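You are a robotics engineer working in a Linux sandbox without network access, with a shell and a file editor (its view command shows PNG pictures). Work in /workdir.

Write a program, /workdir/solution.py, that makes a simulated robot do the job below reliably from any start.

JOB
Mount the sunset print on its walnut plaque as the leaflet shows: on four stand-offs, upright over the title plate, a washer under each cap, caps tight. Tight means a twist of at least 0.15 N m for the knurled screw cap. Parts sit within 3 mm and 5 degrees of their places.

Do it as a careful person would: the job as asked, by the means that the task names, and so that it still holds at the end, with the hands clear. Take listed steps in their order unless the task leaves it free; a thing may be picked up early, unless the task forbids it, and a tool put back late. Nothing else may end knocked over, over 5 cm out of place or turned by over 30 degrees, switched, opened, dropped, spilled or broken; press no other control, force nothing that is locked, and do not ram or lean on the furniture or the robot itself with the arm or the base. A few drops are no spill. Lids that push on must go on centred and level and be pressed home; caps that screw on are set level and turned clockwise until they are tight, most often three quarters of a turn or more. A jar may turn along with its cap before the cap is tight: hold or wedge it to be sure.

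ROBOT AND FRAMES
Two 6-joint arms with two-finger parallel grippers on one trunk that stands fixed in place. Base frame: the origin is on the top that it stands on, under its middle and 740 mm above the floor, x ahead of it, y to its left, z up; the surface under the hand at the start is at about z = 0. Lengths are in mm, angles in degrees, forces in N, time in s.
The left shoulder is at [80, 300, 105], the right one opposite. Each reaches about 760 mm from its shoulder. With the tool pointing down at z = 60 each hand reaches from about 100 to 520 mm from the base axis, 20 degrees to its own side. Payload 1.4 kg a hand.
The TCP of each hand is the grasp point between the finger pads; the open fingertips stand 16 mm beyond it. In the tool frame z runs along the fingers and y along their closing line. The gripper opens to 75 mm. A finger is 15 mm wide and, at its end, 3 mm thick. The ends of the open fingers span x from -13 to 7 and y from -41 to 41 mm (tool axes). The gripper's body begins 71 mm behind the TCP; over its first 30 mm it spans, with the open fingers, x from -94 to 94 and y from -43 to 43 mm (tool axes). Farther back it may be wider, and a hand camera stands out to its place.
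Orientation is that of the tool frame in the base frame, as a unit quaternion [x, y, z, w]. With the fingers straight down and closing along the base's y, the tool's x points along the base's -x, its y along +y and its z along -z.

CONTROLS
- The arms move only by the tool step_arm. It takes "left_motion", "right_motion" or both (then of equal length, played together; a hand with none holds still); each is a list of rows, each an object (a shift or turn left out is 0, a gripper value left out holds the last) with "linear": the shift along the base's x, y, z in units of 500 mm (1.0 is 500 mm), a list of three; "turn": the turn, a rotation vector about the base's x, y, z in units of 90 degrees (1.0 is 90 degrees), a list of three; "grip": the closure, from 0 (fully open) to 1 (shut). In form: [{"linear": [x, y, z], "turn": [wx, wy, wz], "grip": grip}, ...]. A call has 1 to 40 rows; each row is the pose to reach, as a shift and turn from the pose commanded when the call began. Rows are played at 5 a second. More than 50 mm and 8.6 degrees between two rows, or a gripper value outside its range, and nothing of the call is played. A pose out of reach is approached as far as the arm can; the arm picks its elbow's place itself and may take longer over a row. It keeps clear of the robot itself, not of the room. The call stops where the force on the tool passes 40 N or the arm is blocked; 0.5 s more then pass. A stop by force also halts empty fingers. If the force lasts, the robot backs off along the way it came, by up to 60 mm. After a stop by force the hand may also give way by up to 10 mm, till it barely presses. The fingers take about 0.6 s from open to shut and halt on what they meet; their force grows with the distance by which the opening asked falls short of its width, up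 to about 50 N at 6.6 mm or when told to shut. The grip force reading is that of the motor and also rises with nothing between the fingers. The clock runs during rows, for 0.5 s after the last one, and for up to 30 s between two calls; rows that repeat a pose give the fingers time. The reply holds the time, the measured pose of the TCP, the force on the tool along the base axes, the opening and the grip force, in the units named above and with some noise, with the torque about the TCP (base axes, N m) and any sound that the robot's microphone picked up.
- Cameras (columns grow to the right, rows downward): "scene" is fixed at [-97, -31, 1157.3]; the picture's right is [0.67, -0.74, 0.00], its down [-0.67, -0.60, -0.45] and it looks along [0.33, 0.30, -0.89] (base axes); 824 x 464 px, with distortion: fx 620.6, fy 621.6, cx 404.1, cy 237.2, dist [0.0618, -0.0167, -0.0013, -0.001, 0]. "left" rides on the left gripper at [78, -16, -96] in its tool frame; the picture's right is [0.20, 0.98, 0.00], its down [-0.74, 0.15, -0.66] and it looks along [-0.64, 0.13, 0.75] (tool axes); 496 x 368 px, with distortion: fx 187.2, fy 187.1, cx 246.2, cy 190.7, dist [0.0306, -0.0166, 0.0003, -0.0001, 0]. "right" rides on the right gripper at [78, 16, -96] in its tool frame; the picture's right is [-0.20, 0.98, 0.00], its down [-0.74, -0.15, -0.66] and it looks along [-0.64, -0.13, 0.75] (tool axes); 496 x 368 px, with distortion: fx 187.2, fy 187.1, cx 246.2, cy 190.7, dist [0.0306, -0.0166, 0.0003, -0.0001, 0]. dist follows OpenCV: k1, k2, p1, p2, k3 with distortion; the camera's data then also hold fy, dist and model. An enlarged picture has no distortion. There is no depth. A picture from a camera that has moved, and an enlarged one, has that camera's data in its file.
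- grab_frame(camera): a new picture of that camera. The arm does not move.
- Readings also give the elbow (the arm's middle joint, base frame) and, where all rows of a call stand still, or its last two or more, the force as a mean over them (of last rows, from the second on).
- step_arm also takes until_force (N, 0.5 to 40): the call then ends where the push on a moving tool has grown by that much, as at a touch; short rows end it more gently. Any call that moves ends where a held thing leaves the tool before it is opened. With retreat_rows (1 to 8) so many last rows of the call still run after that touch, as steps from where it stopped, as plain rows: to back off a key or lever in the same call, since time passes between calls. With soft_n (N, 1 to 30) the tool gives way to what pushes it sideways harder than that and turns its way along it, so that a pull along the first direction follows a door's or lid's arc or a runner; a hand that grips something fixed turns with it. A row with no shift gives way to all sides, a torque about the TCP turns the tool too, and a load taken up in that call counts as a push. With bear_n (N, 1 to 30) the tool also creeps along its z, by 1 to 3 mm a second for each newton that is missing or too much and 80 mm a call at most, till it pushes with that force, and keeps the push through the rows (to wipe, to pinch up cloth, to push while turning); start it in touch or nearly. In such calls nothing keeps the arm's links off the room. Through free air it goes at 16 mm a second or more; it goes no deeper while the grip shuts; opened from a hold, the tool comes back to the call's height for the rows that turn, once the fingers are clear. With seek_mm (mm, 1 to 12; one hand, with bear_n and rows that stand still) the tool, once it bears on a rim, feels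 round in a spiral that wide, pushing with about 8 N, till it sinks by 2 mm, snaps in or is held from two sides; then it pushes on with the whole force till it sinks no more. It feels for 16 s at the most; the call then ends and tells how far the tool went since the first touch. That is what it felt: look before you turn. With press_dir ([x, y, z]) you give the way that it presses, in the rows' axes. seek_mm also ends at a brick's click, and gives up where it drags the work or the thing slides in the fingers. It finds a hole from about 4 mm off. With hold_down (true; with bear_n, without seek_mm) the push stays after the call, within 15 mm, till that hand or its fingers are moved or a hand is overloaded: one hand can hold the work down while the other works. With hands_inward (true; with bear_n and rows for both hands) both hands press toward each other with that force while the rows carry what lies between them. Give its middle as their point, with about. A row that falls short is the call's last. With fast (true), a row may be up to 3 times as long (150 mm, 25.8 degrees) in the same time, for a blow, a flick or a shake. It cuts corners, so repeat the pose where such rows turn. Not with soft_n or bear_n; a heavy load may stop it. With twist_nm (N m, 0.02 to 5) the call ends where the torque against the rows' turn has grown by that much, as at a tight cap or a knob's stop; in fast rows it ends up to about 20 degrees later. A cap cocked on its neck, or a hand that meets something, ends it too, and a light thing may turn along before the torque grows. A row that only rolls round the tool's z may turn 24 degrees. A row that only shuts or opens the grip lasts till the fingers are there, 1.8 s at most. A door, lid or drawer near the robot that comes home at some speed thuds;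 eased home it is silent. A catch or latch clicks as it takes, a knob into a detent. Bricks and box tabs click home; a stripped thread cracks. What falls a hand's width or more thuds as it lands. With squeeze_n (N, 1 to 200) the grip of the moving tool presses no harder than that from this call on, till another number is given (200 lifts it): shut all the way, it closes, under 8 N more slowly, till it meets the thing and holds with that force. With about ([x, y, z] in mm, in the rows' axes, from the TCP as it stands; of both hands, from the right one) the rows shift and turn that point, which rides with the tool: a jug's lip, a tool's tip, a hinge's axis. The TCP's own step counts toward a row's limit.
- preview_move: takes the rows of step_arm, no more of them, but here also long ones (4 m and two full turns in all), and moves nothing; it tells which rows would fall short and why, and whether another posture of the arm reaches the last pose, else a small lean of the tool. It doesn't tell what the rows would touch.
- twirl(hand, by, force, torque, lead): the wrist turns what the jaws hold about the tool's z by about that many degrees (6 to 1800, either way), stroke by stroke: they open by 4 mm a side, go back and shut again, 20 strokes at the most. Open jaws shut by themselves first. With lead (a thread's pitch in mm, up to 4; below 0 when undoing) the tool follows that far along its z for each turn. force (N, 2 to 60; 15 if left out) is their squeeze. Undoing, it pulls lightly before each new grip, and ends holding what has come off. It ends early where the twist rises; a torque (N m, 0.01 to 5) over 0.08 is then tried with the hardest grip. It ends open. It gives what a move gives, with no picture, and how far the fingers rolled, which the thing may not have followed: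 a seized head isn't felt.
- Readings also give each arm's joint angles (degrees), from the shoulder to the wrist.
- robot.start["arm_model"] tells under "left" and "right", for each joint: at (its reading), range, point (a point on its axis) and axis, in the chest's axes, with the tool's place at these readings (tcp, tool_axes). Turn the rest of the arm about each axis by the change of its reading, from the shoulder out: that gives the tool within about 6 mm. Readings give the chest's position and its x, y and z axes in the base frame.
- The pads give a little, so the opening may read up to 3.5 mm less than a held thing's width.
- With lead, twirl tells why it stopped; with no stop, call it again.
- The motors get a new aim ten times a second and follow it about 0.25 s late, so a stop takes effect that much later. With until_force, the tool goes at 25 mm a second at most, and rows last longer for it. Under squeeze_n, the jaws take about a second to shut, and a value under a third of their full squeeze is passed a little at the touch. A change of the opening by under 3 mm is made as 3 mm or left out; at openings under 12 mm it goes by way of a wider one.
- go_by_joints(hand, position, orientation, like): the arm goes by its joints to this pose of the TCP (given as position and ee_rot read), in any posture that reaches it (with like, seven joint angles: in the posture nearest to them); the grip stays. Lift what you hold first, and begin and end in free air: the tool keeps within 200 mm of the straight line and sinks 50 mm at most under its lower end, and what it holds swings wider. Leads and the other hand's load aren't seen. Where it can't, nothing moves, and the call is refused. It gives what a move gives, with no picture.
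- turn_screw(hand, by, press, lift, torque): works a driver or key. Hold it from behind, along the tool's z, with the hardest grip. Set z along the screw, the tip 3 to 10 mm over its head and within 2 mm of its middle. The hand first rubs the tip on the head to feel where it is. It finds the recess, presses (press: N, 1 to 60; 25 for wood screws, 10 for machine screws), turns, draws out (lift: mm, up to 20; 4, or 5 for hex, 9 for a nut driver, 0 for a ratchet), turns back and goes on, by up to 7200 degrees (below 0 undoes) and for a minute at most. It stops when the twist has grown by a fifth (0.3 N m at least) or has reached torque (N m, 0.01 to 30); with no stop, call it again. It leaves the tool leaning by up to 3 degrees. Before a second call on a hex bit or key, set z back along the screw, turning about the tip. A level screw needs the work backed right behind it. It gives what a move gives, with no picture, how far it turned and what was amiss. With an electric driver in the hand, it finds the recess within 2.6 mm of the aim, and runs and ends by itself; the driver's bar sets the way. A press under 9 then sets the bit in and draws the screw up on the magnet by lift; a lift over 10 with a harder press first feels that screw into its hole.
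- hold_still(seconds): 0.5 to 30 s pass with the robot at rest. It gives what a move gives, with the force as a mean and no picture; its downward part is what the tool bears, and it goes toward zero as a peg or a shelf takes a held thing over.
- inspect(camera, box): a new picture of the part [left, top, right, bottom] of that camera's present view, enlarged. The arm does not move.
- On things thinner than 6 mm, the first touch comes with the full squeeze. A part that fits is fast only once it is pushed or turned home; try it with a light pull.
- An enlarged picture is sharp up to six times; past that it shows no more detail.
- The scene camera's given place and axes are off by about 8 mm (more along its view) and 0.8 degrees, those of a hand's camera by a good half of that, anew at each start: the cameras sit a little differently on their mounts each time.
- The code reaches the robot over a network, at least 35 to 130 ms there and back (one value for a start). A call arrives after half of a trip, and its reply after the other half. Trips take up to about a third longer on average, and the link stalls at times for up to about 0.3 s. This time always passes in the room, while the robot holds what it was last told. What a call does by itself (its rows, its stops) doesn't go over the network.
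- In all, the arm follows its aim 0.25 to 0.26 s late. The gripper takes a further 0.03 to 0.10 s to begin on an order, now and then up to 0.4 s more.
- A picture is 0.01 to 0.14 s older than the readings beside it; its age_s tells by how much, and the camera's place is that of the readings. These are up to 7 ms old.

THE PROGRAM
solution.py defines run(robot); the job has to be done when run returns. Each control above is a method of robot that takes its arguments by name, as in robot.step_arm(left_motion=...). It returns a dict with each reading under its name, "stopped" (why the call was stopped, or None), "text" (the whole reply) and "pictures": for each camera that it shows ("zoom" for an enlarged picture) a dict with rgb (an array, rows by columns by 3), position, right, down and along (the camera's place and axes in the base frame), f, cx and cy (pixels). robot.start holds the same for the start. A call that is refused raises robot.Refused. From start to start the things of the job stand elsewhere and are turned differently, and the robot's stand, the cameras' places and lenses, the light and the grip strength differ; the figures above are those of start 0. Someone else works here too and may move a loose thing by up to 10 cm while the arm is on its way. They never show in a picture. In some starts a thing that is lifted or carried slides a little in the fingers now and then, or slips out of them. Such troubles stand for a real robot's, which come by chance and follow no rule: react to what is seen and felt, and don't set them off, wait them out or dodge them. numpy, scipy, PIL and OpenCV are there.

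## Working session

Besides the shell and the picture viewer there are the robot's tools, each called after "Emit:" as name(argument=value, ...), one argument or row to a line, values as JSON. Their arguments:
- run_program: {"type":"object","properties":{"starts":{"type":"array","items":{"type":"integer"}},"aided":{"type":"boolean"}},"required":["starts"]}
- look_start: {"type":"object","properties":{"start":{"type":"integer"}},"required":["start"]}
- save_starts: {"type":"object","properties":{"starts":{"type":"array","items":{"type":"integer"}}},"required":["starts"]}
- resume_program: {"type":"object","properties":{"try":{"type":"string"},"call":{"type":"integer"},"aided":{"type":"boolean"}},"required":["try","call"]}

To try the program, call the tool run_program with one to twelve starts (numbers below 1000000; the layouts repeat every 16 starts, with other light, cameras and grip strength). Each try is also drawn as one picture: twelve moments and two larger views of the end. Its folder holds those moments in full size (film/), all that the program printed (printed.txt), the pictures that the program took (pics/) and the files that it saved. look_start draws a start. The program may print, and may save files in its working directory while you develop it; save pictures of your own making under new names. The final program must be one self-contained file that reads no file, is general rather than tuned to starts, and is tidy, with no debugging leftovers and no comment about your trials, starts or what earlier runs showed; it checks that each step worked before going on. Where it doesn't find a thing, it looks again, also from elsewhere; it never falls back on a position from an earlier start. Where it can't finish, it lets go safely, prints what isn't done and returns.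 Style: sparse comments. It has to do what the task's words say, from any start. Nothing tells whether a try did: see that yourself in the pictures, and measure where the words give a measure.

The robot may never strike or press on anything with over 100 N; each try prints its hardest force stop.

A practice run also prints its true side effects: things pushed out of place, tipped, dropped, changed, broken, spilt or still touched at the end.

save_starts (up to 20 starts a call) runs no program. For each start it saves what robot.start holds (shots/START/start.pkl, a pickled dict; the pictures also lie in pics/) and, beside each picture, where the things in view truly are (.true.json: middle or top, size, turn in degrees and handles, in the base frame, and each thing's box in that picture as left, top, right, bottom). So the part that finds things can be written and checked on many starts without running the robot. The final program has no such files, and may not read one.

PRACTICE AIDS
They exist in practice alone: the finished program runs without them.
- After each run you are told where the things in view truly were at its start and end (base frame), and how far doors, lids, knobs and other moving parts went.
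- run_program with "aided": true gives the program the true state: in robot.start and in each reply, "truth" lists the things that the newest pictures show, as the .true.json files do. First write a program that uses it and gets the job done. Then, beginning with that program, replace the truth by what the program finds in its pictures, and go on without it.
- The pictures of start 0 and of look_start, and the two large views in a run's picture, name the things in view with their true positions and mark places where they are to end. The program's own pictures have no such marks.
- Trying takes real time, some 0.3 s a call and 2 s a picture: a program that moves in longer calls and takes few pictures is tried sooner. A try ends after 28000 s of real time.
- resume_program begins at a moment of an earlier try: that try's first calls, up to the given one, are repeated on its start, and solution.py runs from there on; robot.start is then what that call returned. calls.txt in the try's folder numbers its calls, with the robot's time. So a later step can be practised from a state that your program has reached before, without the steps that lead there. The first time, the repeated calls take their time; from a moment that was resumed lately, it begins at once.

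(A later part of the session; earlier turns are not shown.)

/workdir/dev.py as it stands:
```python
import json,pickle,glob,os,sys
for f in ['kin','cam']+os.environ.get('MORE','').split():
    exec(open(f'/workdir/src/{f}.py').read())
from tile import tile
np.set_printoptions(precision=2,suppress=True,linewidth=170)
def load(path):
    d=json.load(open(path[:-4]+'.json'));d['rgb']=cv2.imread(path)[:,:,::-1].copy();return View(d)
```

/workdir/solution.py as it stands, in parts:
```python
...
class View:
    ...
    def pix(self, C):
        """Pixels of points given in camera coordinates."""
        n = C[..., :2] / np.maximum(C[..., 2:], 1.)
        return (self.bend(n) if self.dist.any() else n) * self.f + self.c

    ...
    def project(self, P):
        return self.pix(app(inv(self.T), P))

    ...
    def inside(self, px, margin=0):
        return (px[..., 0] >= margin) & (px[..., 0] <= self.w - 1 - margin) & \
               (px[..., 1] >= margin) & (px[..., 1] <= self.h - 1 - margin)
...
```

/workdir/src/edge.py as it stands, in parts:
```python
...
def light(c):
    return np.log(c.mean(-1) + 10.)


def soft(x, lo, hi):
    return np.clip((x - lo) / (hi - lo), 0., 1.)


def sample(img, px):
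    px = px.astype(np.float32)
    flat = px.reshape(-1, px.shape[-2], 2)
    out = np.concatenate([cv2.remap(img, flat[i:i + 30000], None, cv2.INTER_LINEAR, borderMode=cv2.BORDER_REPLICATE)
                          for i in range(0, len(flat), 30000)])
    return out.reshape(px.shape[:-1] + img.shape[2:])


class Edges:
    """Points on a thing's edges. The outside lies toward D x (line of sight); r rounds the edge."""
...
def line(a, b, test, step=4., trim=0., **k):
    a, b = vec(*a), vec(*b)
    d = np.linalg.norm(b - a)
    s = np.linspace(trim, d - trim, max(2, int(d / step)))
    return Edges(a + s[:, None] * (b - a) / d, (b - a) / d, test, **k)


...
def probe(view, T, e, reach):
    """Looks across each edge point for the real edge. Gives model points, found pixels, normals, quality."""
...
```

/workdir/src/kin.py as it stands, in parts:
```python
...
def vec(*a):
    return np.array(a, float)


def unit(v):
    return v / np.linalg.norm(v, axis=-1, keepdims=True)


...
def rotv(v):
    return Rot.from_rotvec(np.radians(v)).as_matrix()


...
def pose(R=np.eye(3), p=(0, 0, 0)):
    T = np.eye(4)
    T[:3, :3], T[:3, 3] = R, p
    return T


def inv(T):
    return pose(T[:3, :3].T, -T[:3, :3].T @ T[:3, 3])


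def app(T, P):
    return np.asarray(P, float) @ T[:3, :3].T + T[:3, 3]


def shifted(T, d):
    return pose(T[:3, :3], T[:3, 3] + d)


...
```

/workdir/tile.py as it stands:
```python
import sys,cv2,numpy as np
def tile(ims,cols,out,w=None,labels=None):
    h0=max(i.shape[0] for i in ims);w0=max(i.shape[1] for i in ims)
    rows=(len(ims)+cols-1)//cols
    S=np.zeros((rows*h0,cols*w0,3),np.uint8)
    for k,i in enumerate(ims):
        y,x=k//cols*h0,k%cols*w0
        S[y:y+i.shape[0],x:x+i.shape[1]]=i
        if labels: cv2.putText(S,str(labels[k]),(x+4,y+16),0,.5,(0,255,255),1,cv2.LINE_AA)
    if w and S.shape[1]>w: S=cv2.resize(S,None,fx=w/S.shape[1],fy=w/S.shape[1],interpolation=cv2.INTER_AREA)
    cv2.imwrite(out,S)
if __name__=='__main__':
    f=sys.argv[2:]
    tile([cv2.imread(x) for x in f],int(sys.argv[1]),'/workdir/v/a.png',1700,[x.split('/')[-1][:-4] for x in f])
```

View /workdir/v/a.png

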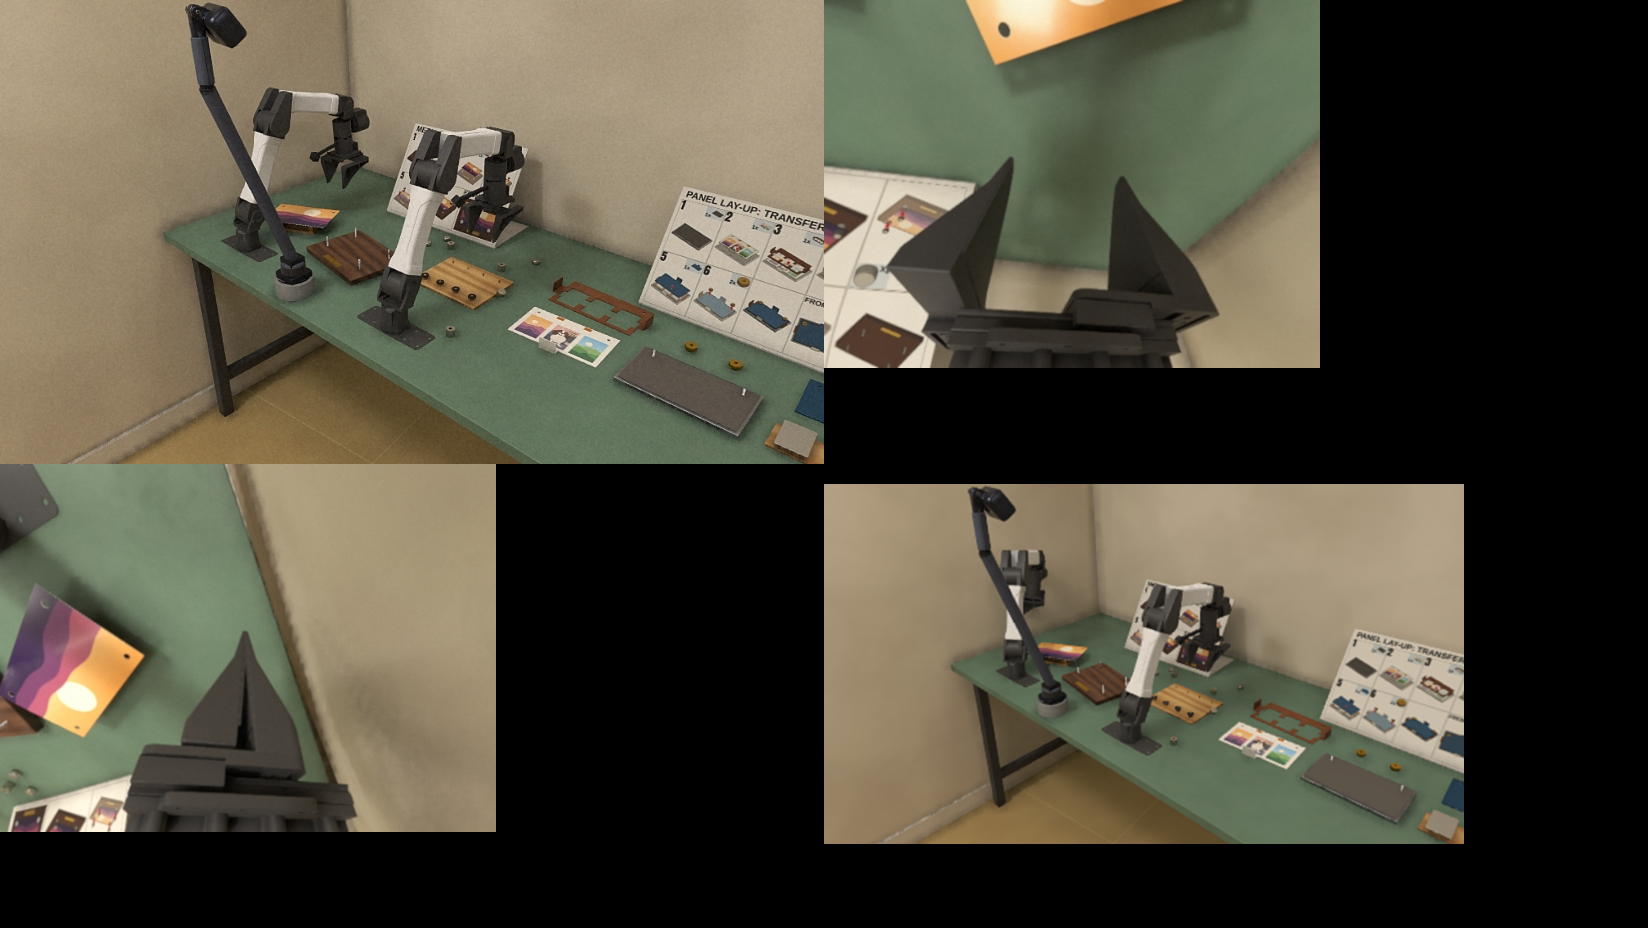

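```bash
cd /workdir; python3 -c "
from tile import *
import glob
f=sorted(glob.glob('runs/010_start3/pics/*_left.png'))+sorted(glob.glob('runs/010_start3/pics/*_right.png'))
tile([cv2.imread(x) for x in f],4,'v/a.png',1900)"
```

```text
(no output)
```

View /workdir/v/a.png

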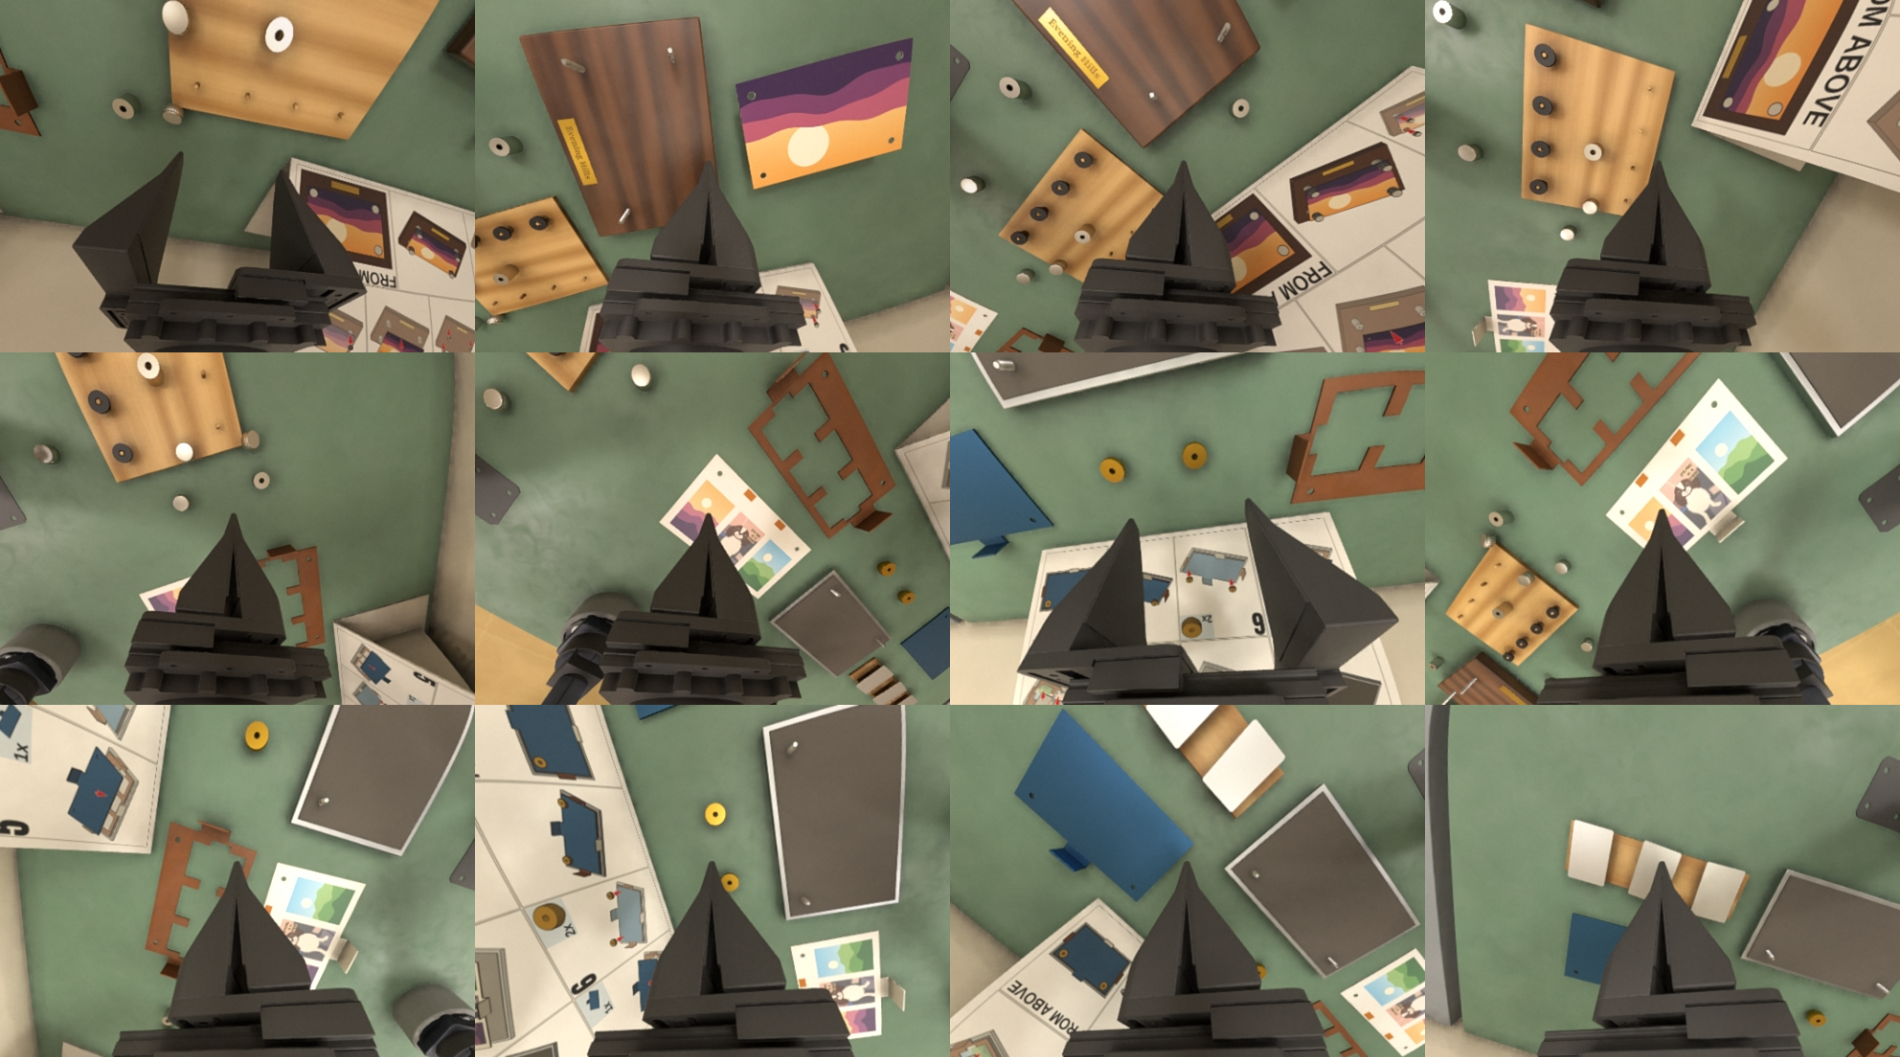

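```bash
cd /workdir; python3 - <<'E'
exec(open('dev.py').read())
L=pickle.load(open('runs/010_start3/log.pkl','rb'))
for e in L:
    if e['name']=='grab_frame':
        print(e['out'].keys());print(e['out']['truth'][:2]);print(e['pics']);break
for s in range(16):
    st=pickle.load(open(f'shots/{s}/start.pkl','rb'))
    print(s,[ (round(st['pictures'][c]['f']),round(st['pictures'][c]['cx']),round(st['pictures'][c]['cy']),np.round(st['pictures'][c].get('dist',[0])[:2],3).tolist()) for c in ('left','right')], [np.round(app(inv(pose(Rot.from_quat(st[c+'_ee_rot']).as_matrix(),st[c+'_position'])),st['pictures'][c]['position']),1) for c in ('left','right')])
ims=[]
for s in (0,1,2,5,6,7):
    f=sorted(glob.glob(f'runs/010_start{s}/pics/*_left.png'))
    ims+=[cv2.imread(x) for x in f[1:5]]
tile(ims,4,'v/a.png',1500)
E
```

```text
dict_keys(['stopped', 'text', 'taken', 'truth', 'pics'])
[{'name': 'walnut plaque', 'centre': [188.0, 568.0, 25.0], 'size': [244.0, 183.0, 51.0], 'yaw': -7.0, 'tilt': 0, 'foot_top_z': [0.0, 51.0]}, {'name': 'sunset metal print', 'centre': [212.0, 795.0, 41.0], 'size': [203.0, 127.0, 1.0], 'yaw': -89.0, 'tilt': 0, 'foot_top_z': [40.0, 41.0]}]Traceback (most recent call last):
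  File "<stdin>", line 5, in <module>
KeyError: 'pics'
```

View /workdir/v/a.png

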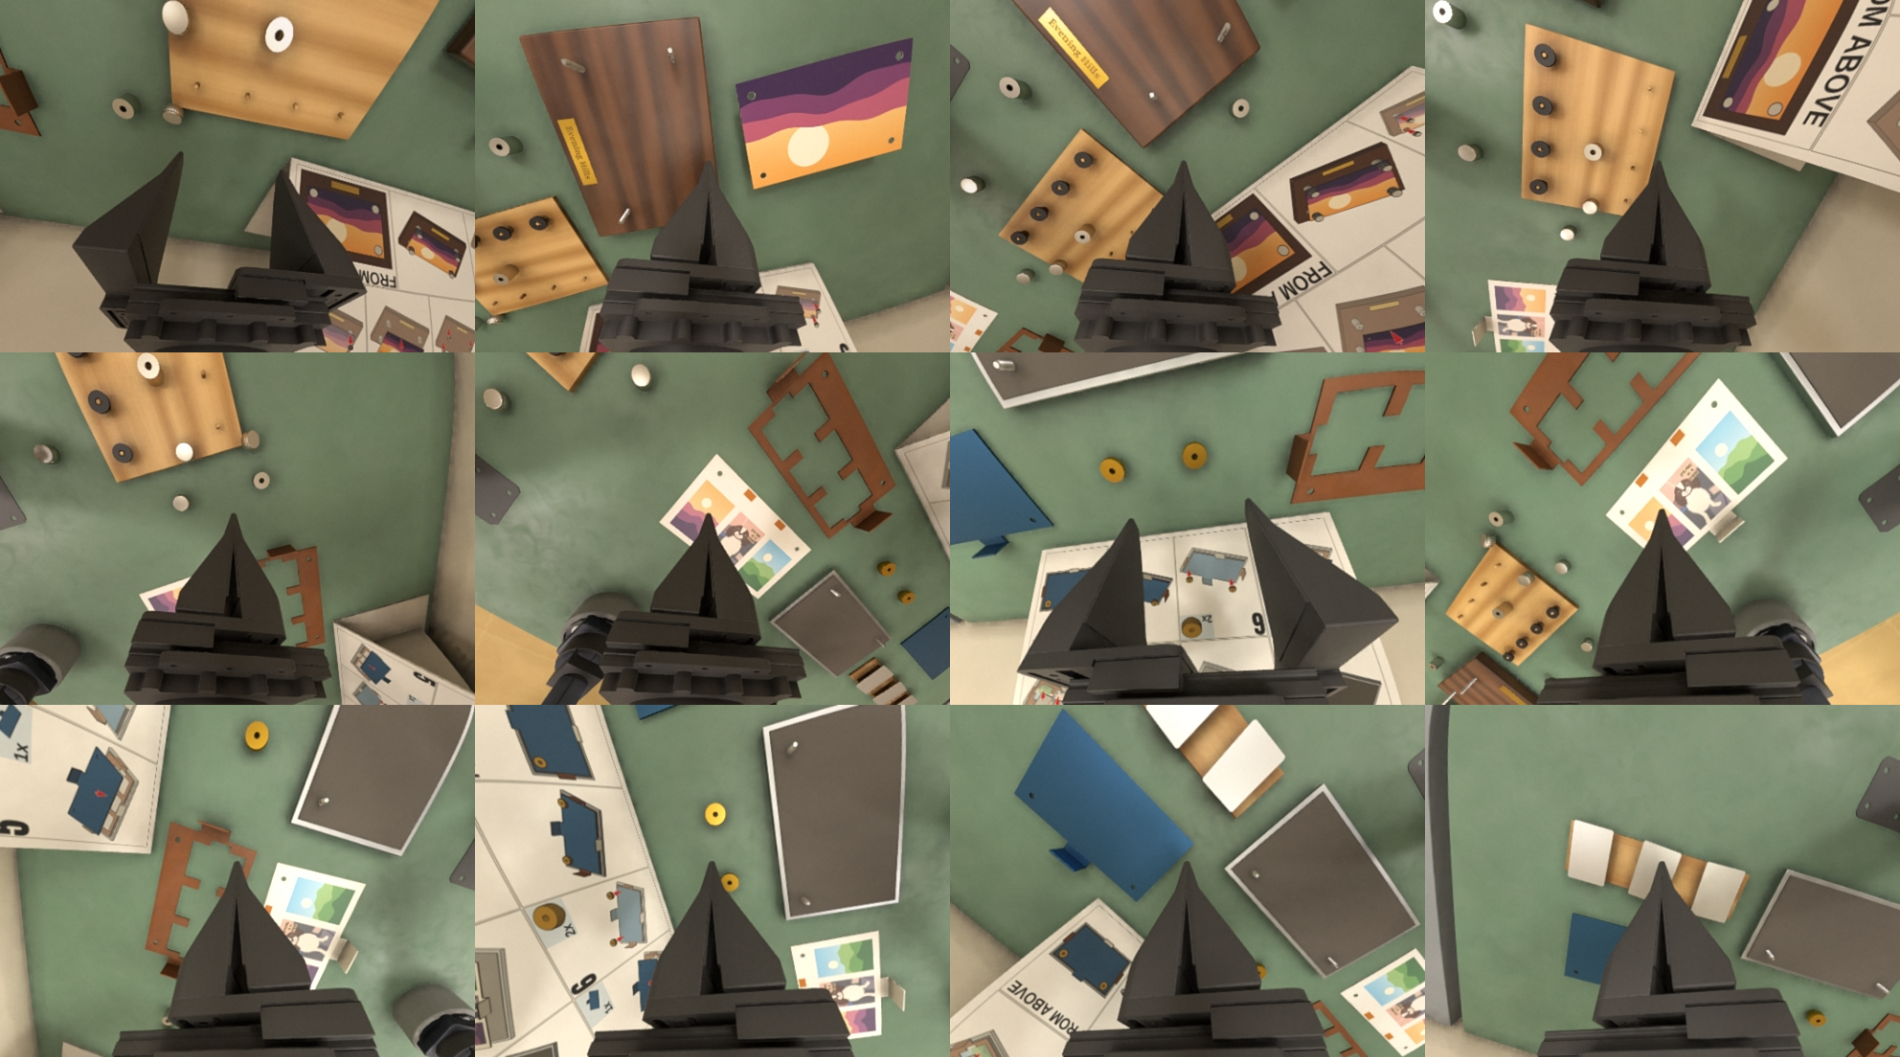

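```bash
cd /workdir; python3 - <<'E'
exec(open('dev.py').read())
for s in range(16):
    st=pickle.load(open(f'shots/{s}/start.pkl','rb'))
    print(s,[ (round(st['pictures'][c]['f']),round(st['pictures'][c]['cx']),round(st['pictures'][c]['cy'])) for c in ('left','right')], [np.round(app(inv(pose(Rot.from_quat(st[c+'_ee_rot']).as_matrix(),st[c+'_position'])),st['pictures'][c]['position']),1) for c in ('left','right')])
ims=[]
for s in (0,1,2,5,6,7):
    f=sorted(glob.glob(f'runs/010_start{s}/pics/*_left.png'))
    ims+=[cv2.imread(x) for x in f[1:5]]
tile(ims,4,'v/a.png',1400)
E
```

```text
0 [(187, 246, 191), (187, 246, 191)] [array([ 78.4, -16.5, -96.1]), array([ 77.4,  16.1, -96.2])]
1 [(187, 246, 191), (187, 246, 191)] [array([ 78.5, -16.8, -96.3]), array([ 77.9,  16.3, -96.3])]
2 [(187, 246, 191), (187, 246, 191)] [array([ 78.4, -16.4, -96.8]), array([ 78.3,  15.7, -96. ])]
3 [(187, 246, 191), (187, 246, 191)] [array([ 78.2, -16.6, -96.3]), array([ 77.8,  16.2, -96.3])]
4 [(187, 246, 191), (187, 246, 191)] [array([ 78.3, -15.9, -96.5]), array([ 78.6,  16. , -96.3])]
5 [(187, 246, 191), (187, 246, 191)] [array([ 78.6, -15.9, -95.9]), array([ 78.6,  15.8, -96.1])]
6 [(187, 246, 191), (187, 246, 191)] [array([ 77.9, -16.3, -96.2]), array([ 78.4,  16.7, -96.3])]
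7 [(187, 246, 191), (187, 246, 191)] [array([ 78.6, -16.3, -96.2]), array([ 78.2,  15.8, -96.5])]
8 [(187, 246, 191), (187, 246, 191)] [array([ 78.2, -16.8, -96.1]), array([ 78.1,  16.3, -96.2])]
9 [(187, 246, 191), (187, 246, 191)] [array([ 78.3, -16.2, -96.7]), array([ 78.5,  15.9, -96.3])]
10 [(187, 246, 191), (187, 246, 191)] [array([ 78.2, -16.1, -96.4]), array([ 78.2,  15.8, -96.3])]
11 [(187, 246, 191), (187, 246, 191)] [array([ 78.1, -16.1, -96.4]), array([ 78.7,  16.2, -96.4])]
12 [(187, 246, 191), (187, 246, 191)] [array([ 78.2, -15.8, -96.4]), array([ 78.6,  16.2, -96.3])]
13 [(187, 246, 191), (187, 246, 191)] [array([ 77.7, -16.3, -96.3]), array([ 78.5,  16.5, -96.5])]
14 [(187, 246, 191), (187, 246, 191)] [array([ 77.9, -16.5, -96.3]), array([ 78.1,  16.5, -96.1])]
15 [(187, 246, 191), (187, 246, 191)] [array([ 78.5, -16.5, -96.4]), array([ 77.9,  15.9, -96.4])]
```

View /workdir/v/a.png

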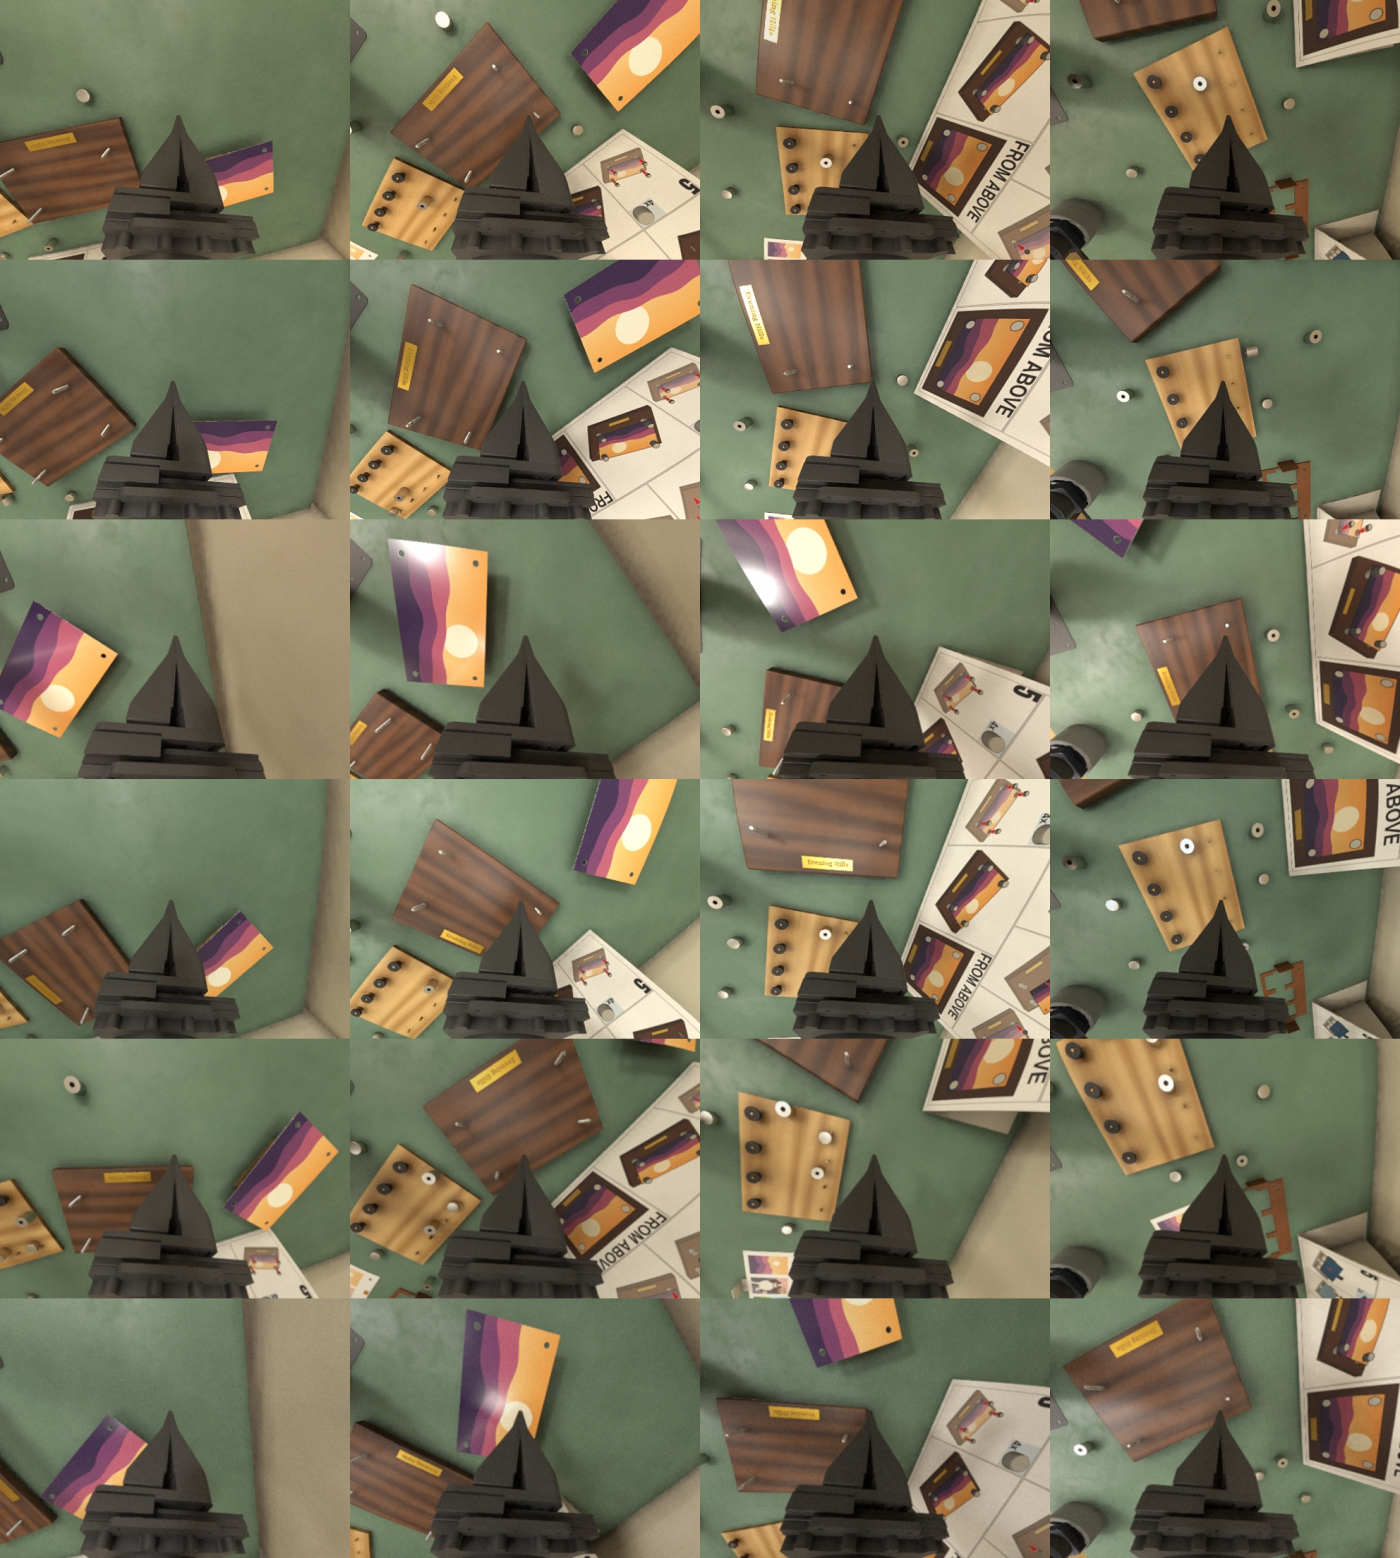

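```bash
cd /workdir; python3 - <<'E'
exec(open('dev.py').read())
ims=[]
for s in (0,2):
    f=sorted(glob.glob(f'runs/010_start{s}/pics/*_zoom.png'))
    ims+=[cv2.convertScaleAbs(cv2.imread(x),alpha=1.7) for x in f[:6]]
tile(ims,3,'v/a.png',1500)
L=pickle.load(open('runs/010_start0/log.pkl','rb'))
print([(e['name'],e['out'].get('left_width')) for e in L[:12]])
print(L[3]['out']['pics'])
E
```

```text
[('start', 75.0), ('step_arm', 75.0), ('step_arm', 75.0), ('inspect', None), ('step_arm', 36.9), ('step_arm', 36.9), ('inspect', None), ('step_arm', 0.0), ('step_arm', 0.0), ('inspect', None), ('grab_frame', None), ('step_arm', 0.0)]
{'zoom': {'position': array([177.2, 623.1, 253.5]), 'right': array([0.22, 0.97, 0.09]), 'down': array([ 0.92, -0.24,  0.31]), 'along': array([ 0.32,  0.02, -0.95]), 'f': 467.9, 'cx': 238.5, 'cy': 200.8, 'age_s': 0.08}}
```

View /workdir/v/a.png

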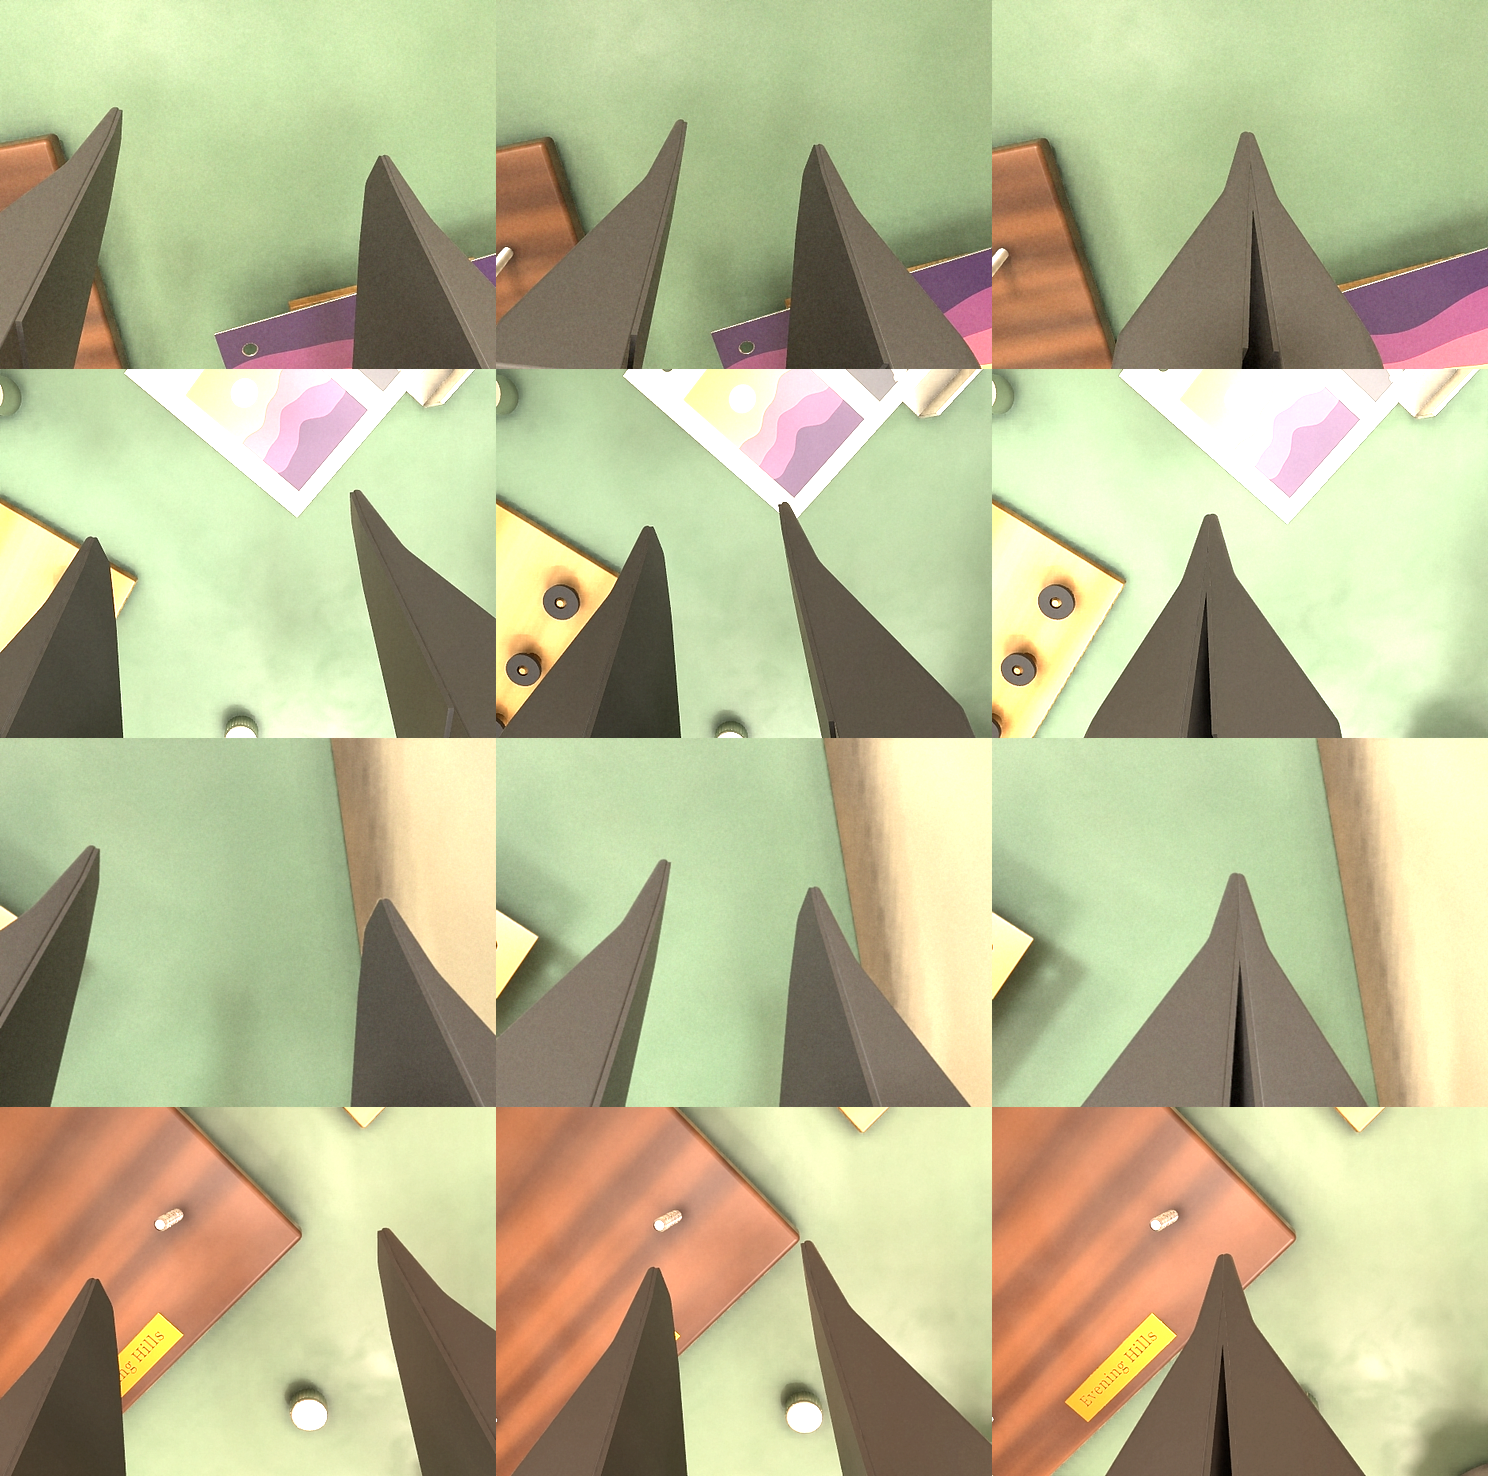

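```bash
cd /workdir; cat > fg0.py <<'E'
import os;os.environ['MORE']='edge'
exec(open('dev.py').read())
def X0(side):
    s=1 if side=='left' else -1
    R=np.array([[0.2032*s,-0.7389,-0.6425],[0.9791,0.1531*s,0.1336*s],[0,-0.6562,0.7546]]);u,_,v=np.linalg.svd(R)
    return pose(u@v,(78.1,-16.1*s,-96.4))
def tips(v):
    g=cv2.GaussianBlur(v.img,(0,0),.8);m=(g.max(-1)<85)&(g.max(-1)-g.min(-1)<22)
    m=cv2.morphologyEx(m.astype(np.uint8),cv2.MORPH_OPEN,np.ones((3,3)))
    n,l,st,_=cv2.connectedComponentsWithStats(m);out=[]
    for i in range(1,n):
        if st[i,4]>4000 and st[i,1]+st[i,3]>=v.h-1:
            y,x=np.nonzero(l==i);k=y<=y.min()+2;out.append((x[k].mean(),y.min()-.5))
    return sorted(out)
if __name__=='__main__':
  res={'left':[],'right':[]}
  for s in range(8):
    f=sorted(glob.glob(f'runs/010_start{s}/pics/*_zoom.png'))
    for side,ff in (('left',f[:3]),('right',f[3:])):
        vs=[load(x) for x in ff];t=[tips(v) for v in vs]
        if [len(x) for x in t]!=[2,2,1]: print(s,side,'skip');continue
        X=X0(side);obs=[(t[0][0],-38.9),(t[0][1],38.9),(t[1][0],-19.9),(t[1][1],19.9),(t[2][0],0)]
        r=least_squares(lambda p:np.concatenate([vs[0].pix(app(inv(X@pose(rotv([0,p[3],p[4]]))),p[:3]+vec(0,y,0)))-o for o,y in obs]+[p[3:]/.5]),[0,0,16,0,0])
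        print(s,side,r.x,np.abs(r.fun).max().round(1));res[side].append(r.x)
  for k,v in res.items():print(k,np.mean(v,0),np.std(v,0))
E
python3 fg0.py
```

```text
0 left [ 8.32  2.98 16.32 -0.01 -0.03] 0.6
0 right [ 25.27 -17.62  -9.87  -5.    -4.25] 101.2
1 left [ 1.33 -1.05 14.3   0.07 -0.19] 0.4
1 right [ 3.53  1.73 19.02 -0.24  0.28] 4.7
2 left [13.03 -0.95  6.3   0.09 -0.2 ] 0.4
2 right skip
3 left [ 1.94 -1.55 36.52 -2.1  18.98] 73.4
3 right [15.25  3.62  2.94 -0.07 -0.24] 2.0
4 left [12.09 -6.12 48.08 -7.28 33.66] 67.3
4 right [ 4.49 -0.33  7.68  0.03  0.19] 0.7
5 left skip
5 right [ 6.14  1.58  9.07 -0.05  0.11] 1.1
6 left [ 8.47 -1.56 13.41 -0.04 -0.29] 0.9
6 right [ 9.63 -5.19  9.94 -0.17  0.11] 2.4
7 left [11.16 -5.64 14.65  0.07  0.05] 0.7
7 right [20.09 -4.27 -4.65 -3.87 -1.04] 13.8
left [ 8.05 -1.99 21.37 -1.31  7.43] [ 4.37  2.86 13.91  2.54 12.58]
right [12.06 -2.92  4.87 -1.34 -0.69] [7.75 6.7  8.97 1.98 1.51]
```

```bash
cd /workdir; cat > fg1.py <<'E'
exec(open('fg0.py').read().split("if __name__")[0])
good=[(0,'left'),(1,'left'),(2,'left'),(4,'right'),(5,'right'),(6,'left'),(7,'left')]
D=[]
for s,side in good:
    f=sorted(glob.glob(f'runs/010_start{s}/pics/*_zoom.png'));ff=f[:3] if side=='left' else f[3:]
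    vs=[load(x) for x in ff];t=[tips(v) for v in vs];X=X0(side)
    obs=[(t[0][0],-38.9),(t[0][1],38.9),(t[1][0],-19.9),(t[1][1],19.9),(t[2][0],0)]
    r=least_squares(lambda p:np.concatenate([vs[0].pix(app(inv(shifted(X,p)),vec(6,y,16)))-o for o,y in obs]),[0,0,0])
    D.append((s,side,vs,shifted(X,r.x)))
def dark_edge(a,b): return soft(light(b)-light(a),.1,.4)*soft(a.max(-1),110,80)
Z=np.array([-48,-35,-20,-12,-6,0,8,13.])
def curves(g,w,side):
    xn,th,xf=g.reshape(3,-1);z=np.arange(-48,13.1,1.5);out=[]
    for sg in (-1,1):
        P=np.c_[np.interp(z,Z,xn),sg*(w/2+np.interp(z,Z,th)),z];out.append((P,sg))
        if w>60 or (w>30 and sg==(1 if side=='left' else -1)):
            P=np.c_[np.interp(z,Z,xf),sg*(w/2)+0*z,z];out.append((P,-sg))
    return out
g=np.r_[[20,18,14,12,10,9,7,6.],[24,18,11,7,5,4.5,3.5,3],[-22,-20,-16,-14,-13,-12,-10,-9]]
M=np.zeros((len(D),6));g0=g.copy()
for reach in (25,15,8,4,3):
    obs=[]
    for i,(s,side,vs,X) in enumerate(D):
        for v,w in zip(vs,(75,36.9,0)):
            v.T=X@pose(rotv(M[i,3:]),M[i,:3])
            for k,(P,sg) in enumerate(curves(g,w,side)):
                Dd=unit(np.gradient(P,axis=0));N=np.cross(Dd,v.T[:3,3]-P);Dd=Dd*np.sign(N[:,1:2]*sg)
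                hit=probe(v,np.eye(4),Edges(P,Dd,dark_edge),reach)
                if hit: obs.append((i,v,w,k,np.searchsorted(P[:,2],hit[0][:,2]),*hit[1:]))
    def res(p):
        g=p[:24];M=p[24:].reshape(-1,6);o=[(g-g0)/10,(M[:,:3]/.7).ravel(),(M[:,3:]/.5).ravel()]
        for i,v,w,k,idx,px,n,q in obs:
            P=curves(g,w,D[i][1])[k][0][idx]
            o.append(((v.pix(app(inv(D[i][3]@pose(rotv(M[i,3:]),M[i,:3])),P))-px)*n).sum(1)*np.sqrt(q))
        return np.concatenate(o)
    r=least_squares(res,np.r_[g,M.ravel()],loss='soft_l1',f_scale=max(.7,reach/6),max_nfev=8);g=r.x[:24];M=r.x[24:].reshape(-1,6)
    print(reach,np.median(np.abs(r.fun)))
print(Z);print(g.reshape(3,-1));print(M)
ims=[]
for i in (0,3):
    s,side,vs,X=D[i]
    for v,w in zip(vs,(75,36.9,0)):
        im=cv2.convertScaleAbs(v.rgb[:,:,::-1],alpha=1.7)
        for P,_ in curves(g,w,side):
            for p in v.project(P): cv2.circle(im,tuple(np.round(p).astype(int).tolist()),1,(0,0,255),-1)
        ims.append(im[80:])
tile(ims,3,'v/a.png',1500)
pickle.dump([(s,side,X@pose(rotv(M[i,3:]),M[i,:3])) for i,(s,side,vs,X) in enumerate(D)],open('v/mounts.pkl','wb'))
E
time python3 fg1.py
```

```text
25 0.7775832736491705
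15 0.6899899346632189
8 0.5421806428886908
4 0.40692246367591545
3 0.37617013194908727
[-48. -35. -20. -12.  -6.   0.   8.  13.]
[[ 36.66  26.54   9.37   9.     8.62   8.6    8.56   8.54]
 [  4.47   9.83   9.85   6.82   5.7    4.74   3.41   2.61]
 [  8.59 -39.24 -32.37 -27.87 -23.91 -19.98 -13.99  -9.19]]
[[ 1.31 -0.11  0.84  1.   -0.51 -0.14]
 [ 0.67 -0.29  0.84  0.86 -0.22 -0.34]
 [ 1.19 -1.28  0.45  0.55 -0.48 -0.36]
 [-2.12  0.3   0.09  1.2   0.86  0.23]
 [-0.73 -0.47  0.5   0.83  0.27 -0.11]
 [ 0.45  0.75  0.4   1.23 -0.16 -0.3 ]
 [-0.38 -4.81  1.49 -1.05  0.15  0.35]]
real	0m13.724s
user	0m15.177s
sys	0m0.153s
```

View /workdir/v/a.png

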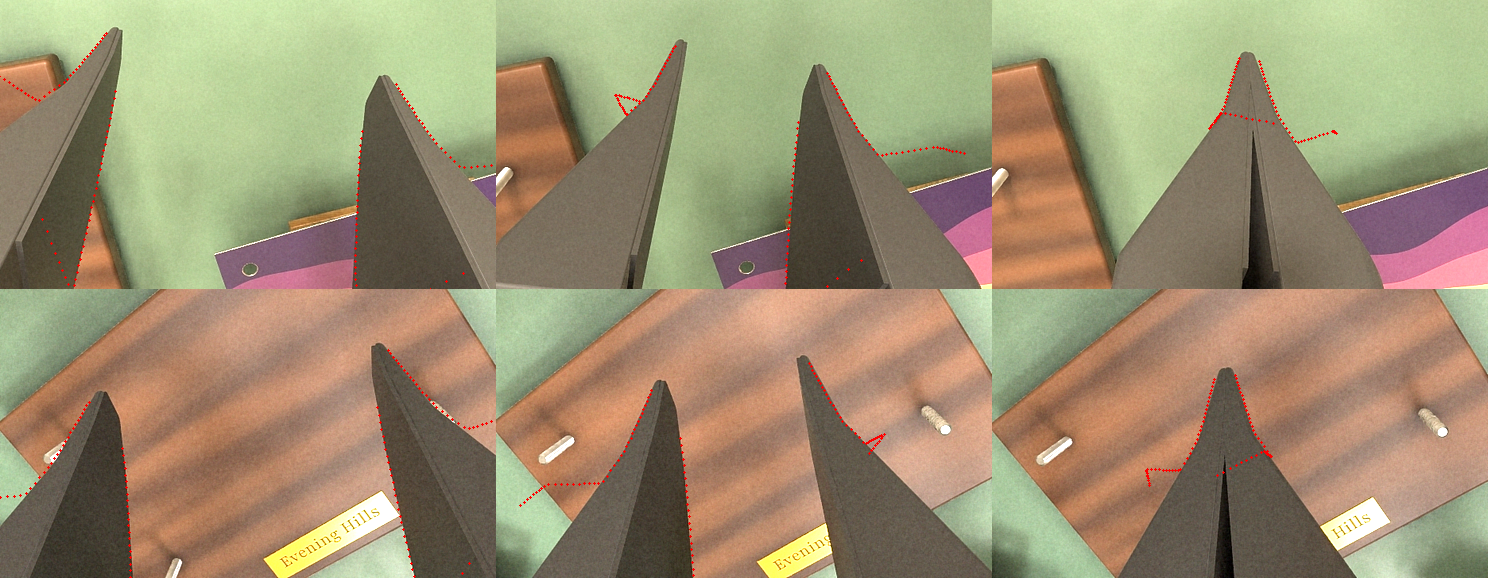

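```bash
cd /workdir; cat > fg2.py <<'E'
exec(open('fg1.py').read().split("def dark_edge")[0])
def slopes(v,X,phi):
    m=np.arange(-1.6,1.6,.001);d=np.c_[-np.sin(phi)+0*m,m,np.cos(phi)+0*m];px=v.pix(d@X[:3,:3]);ins=v.inside(px,1)
    c=sample(cv2.GaussianBlur(v.img,(0,0),.6),px[None])[0];dk=(c.max(-1)<88)&(c.max(-1)-c.min(-1)<30)&ins
    l,n=ndimage.label(ndimage.binary_closing(dk,np.ones(9)));out=[]
    for sl in ndimage.find_objects(l):
        a,b=sl[0].start,sl[0].stop-1
        if b-a>6: out.append((m[a] if ins[a-2] else np.nan,m[b] if ins[b+2] else np.nan))
    return out
for s,side,vs,X in D[2:3]+D[4:5]:
    print(s,side,X[:3,3])
    for ph in np.r_[32.:40:1,40:62:2.5]:
        phi=np.radians(ph);o,h,c=[slopes(v,X,phi) for v in vs]
        if len(o)!=2 or len(h)!=2 or not c: print(ph,'-');continue
        row=[]
        for sg,a,b,dy in ((-1,h[0][0],c[0][0],18.45),(1,h[1][1],c[-1][1],18.45)):
            rho=sg*dy/(a-b);row.append(vec(X[0,3]-rho*np.sin(phi),sg*(X[1,3]+rho*b),X[2,3]+rho*np.cos(phi)))
        rho=75/(o[1][0]-o[0][1]);row.append(vec(X[0,3]-rho*np.sin(phi),X[1,3]+rho*(o[1][0]+o[0][1])/2,X[2,3]+rho*np.cos(phi)))
        print(ph,*[np.round(r,1) for r in row])
v=load(sorted(glob.glob('runs/010_start2/pics/*_left.png'))[2]);v0=load('runs/010_start2/pics/000_left.png')
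ims=[]
for x in (v0,v):
    im=cv2.convertScaleAbs(cv2.resize(x.rgb[140:,:,::-1],None,fx=1.7,fy=1.7,interpolation=cv2.INTER_CUBIC),alpha=2)
    for u in range(0,496,50): cv2.line(im,(int(u*1.7),0),(int(u*1.7),400),(0,0,255),1);cv2.putText(im,str(u),(int(u*1.7),10),0,.35,(0,0,255))
    for w in range(150,368,50): cv2.line(im,(0,int((w-140)*1.7)),(900,int((w-140)*1.7)),(0,0,255),1)
    ims.append(im)
tile(ims,2,'v/a.png')
E
python3 fg2.py
```

```text
2 left [ 71.1  -15.   -86.71]
32.0 -
33.0 [11.3  2.8  5.4] [9.1 1.5 8.8] [ 5.2 -0.6 14.7]
34.0 [10.8  3.4  2.7] [9.3 2.  4.9] [ 2.6 -0.7 14.9]
35.0 [10.6  3.9 -0.3] [9.2 2.7 1.7] [-0.1 -0.6 15. ]
36.0 [11.2  4.5 -4.2] [ 9.5  3.1 -1.9] [-2.9 -0.7 15.1]
37.0 [11.1  5.  -7.1] [ 9.4  3.8 -4.9] [-4.9 -0.6 14.1]
38.0 [11.   5.5 -9.8] [ 9.7  4.1 -8.1] [-8.6 -1.2 15.4]
39.0 -
40.0 -
42.5 -
45.0 -
47.5 -
50.0 -
52.5 [nan nan nan] [  8.5  16.2 -38.7] [-24.7  -1.5 -13.2]
55.0 [nan nan nan] [  8.6  17.9 -43. ] [-27.2  -1.9 -17.9]
57.5 [nan nan nan] [nan nan nan] [-29.5  -2.3 -22.6]
60.0 -
5 right [ 77.98  14.42 -89.48]
32.0 -
33.0 -
34.0 -
35.0 -
36.0 -
37.0 [ 5629.7 -2975.6 -7456.9] [11.5  4.  -1.2] [-0.1  0.5 14.2]
38.0 [-679.3  365.6  879.8] [11.9  4.6 -4.9] [-2.7  0.5 13.8]
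39.0 [-212.3  122.1  269. ] [11.3  5.1 -7.1] [-4.5  0.5 12.4]
40.0 [-104.5   65.9  128. ] [ 11.7   5.6 -10.5] [-6.2  0.6 10.8]
42.5 [ 4232.9 -2554.4 -4623.7] [ 11.7   6.8 -17.1] [-16.6   2.2  13.7]
45.0 [-1785.8  1084.7  1774.3] [ 12.1   9.2 -23.6] [-22.1   2.8  10.6]
47.5 [  8.6  11.3 -25.9] [ 12.3  11.6 -29.3] [-16.9   0.7  -2.6]
50.0 -
52.5 [  8.9  15.4 -36.5] [ 13.5  15.6 -40. ] [-22.7   1.4 -12.2]
55.0 -
57.5 [nan nan nan] [ 14.7  19.1 -49.2] [-27.6   2.1 -22.2]
60.0 -
```

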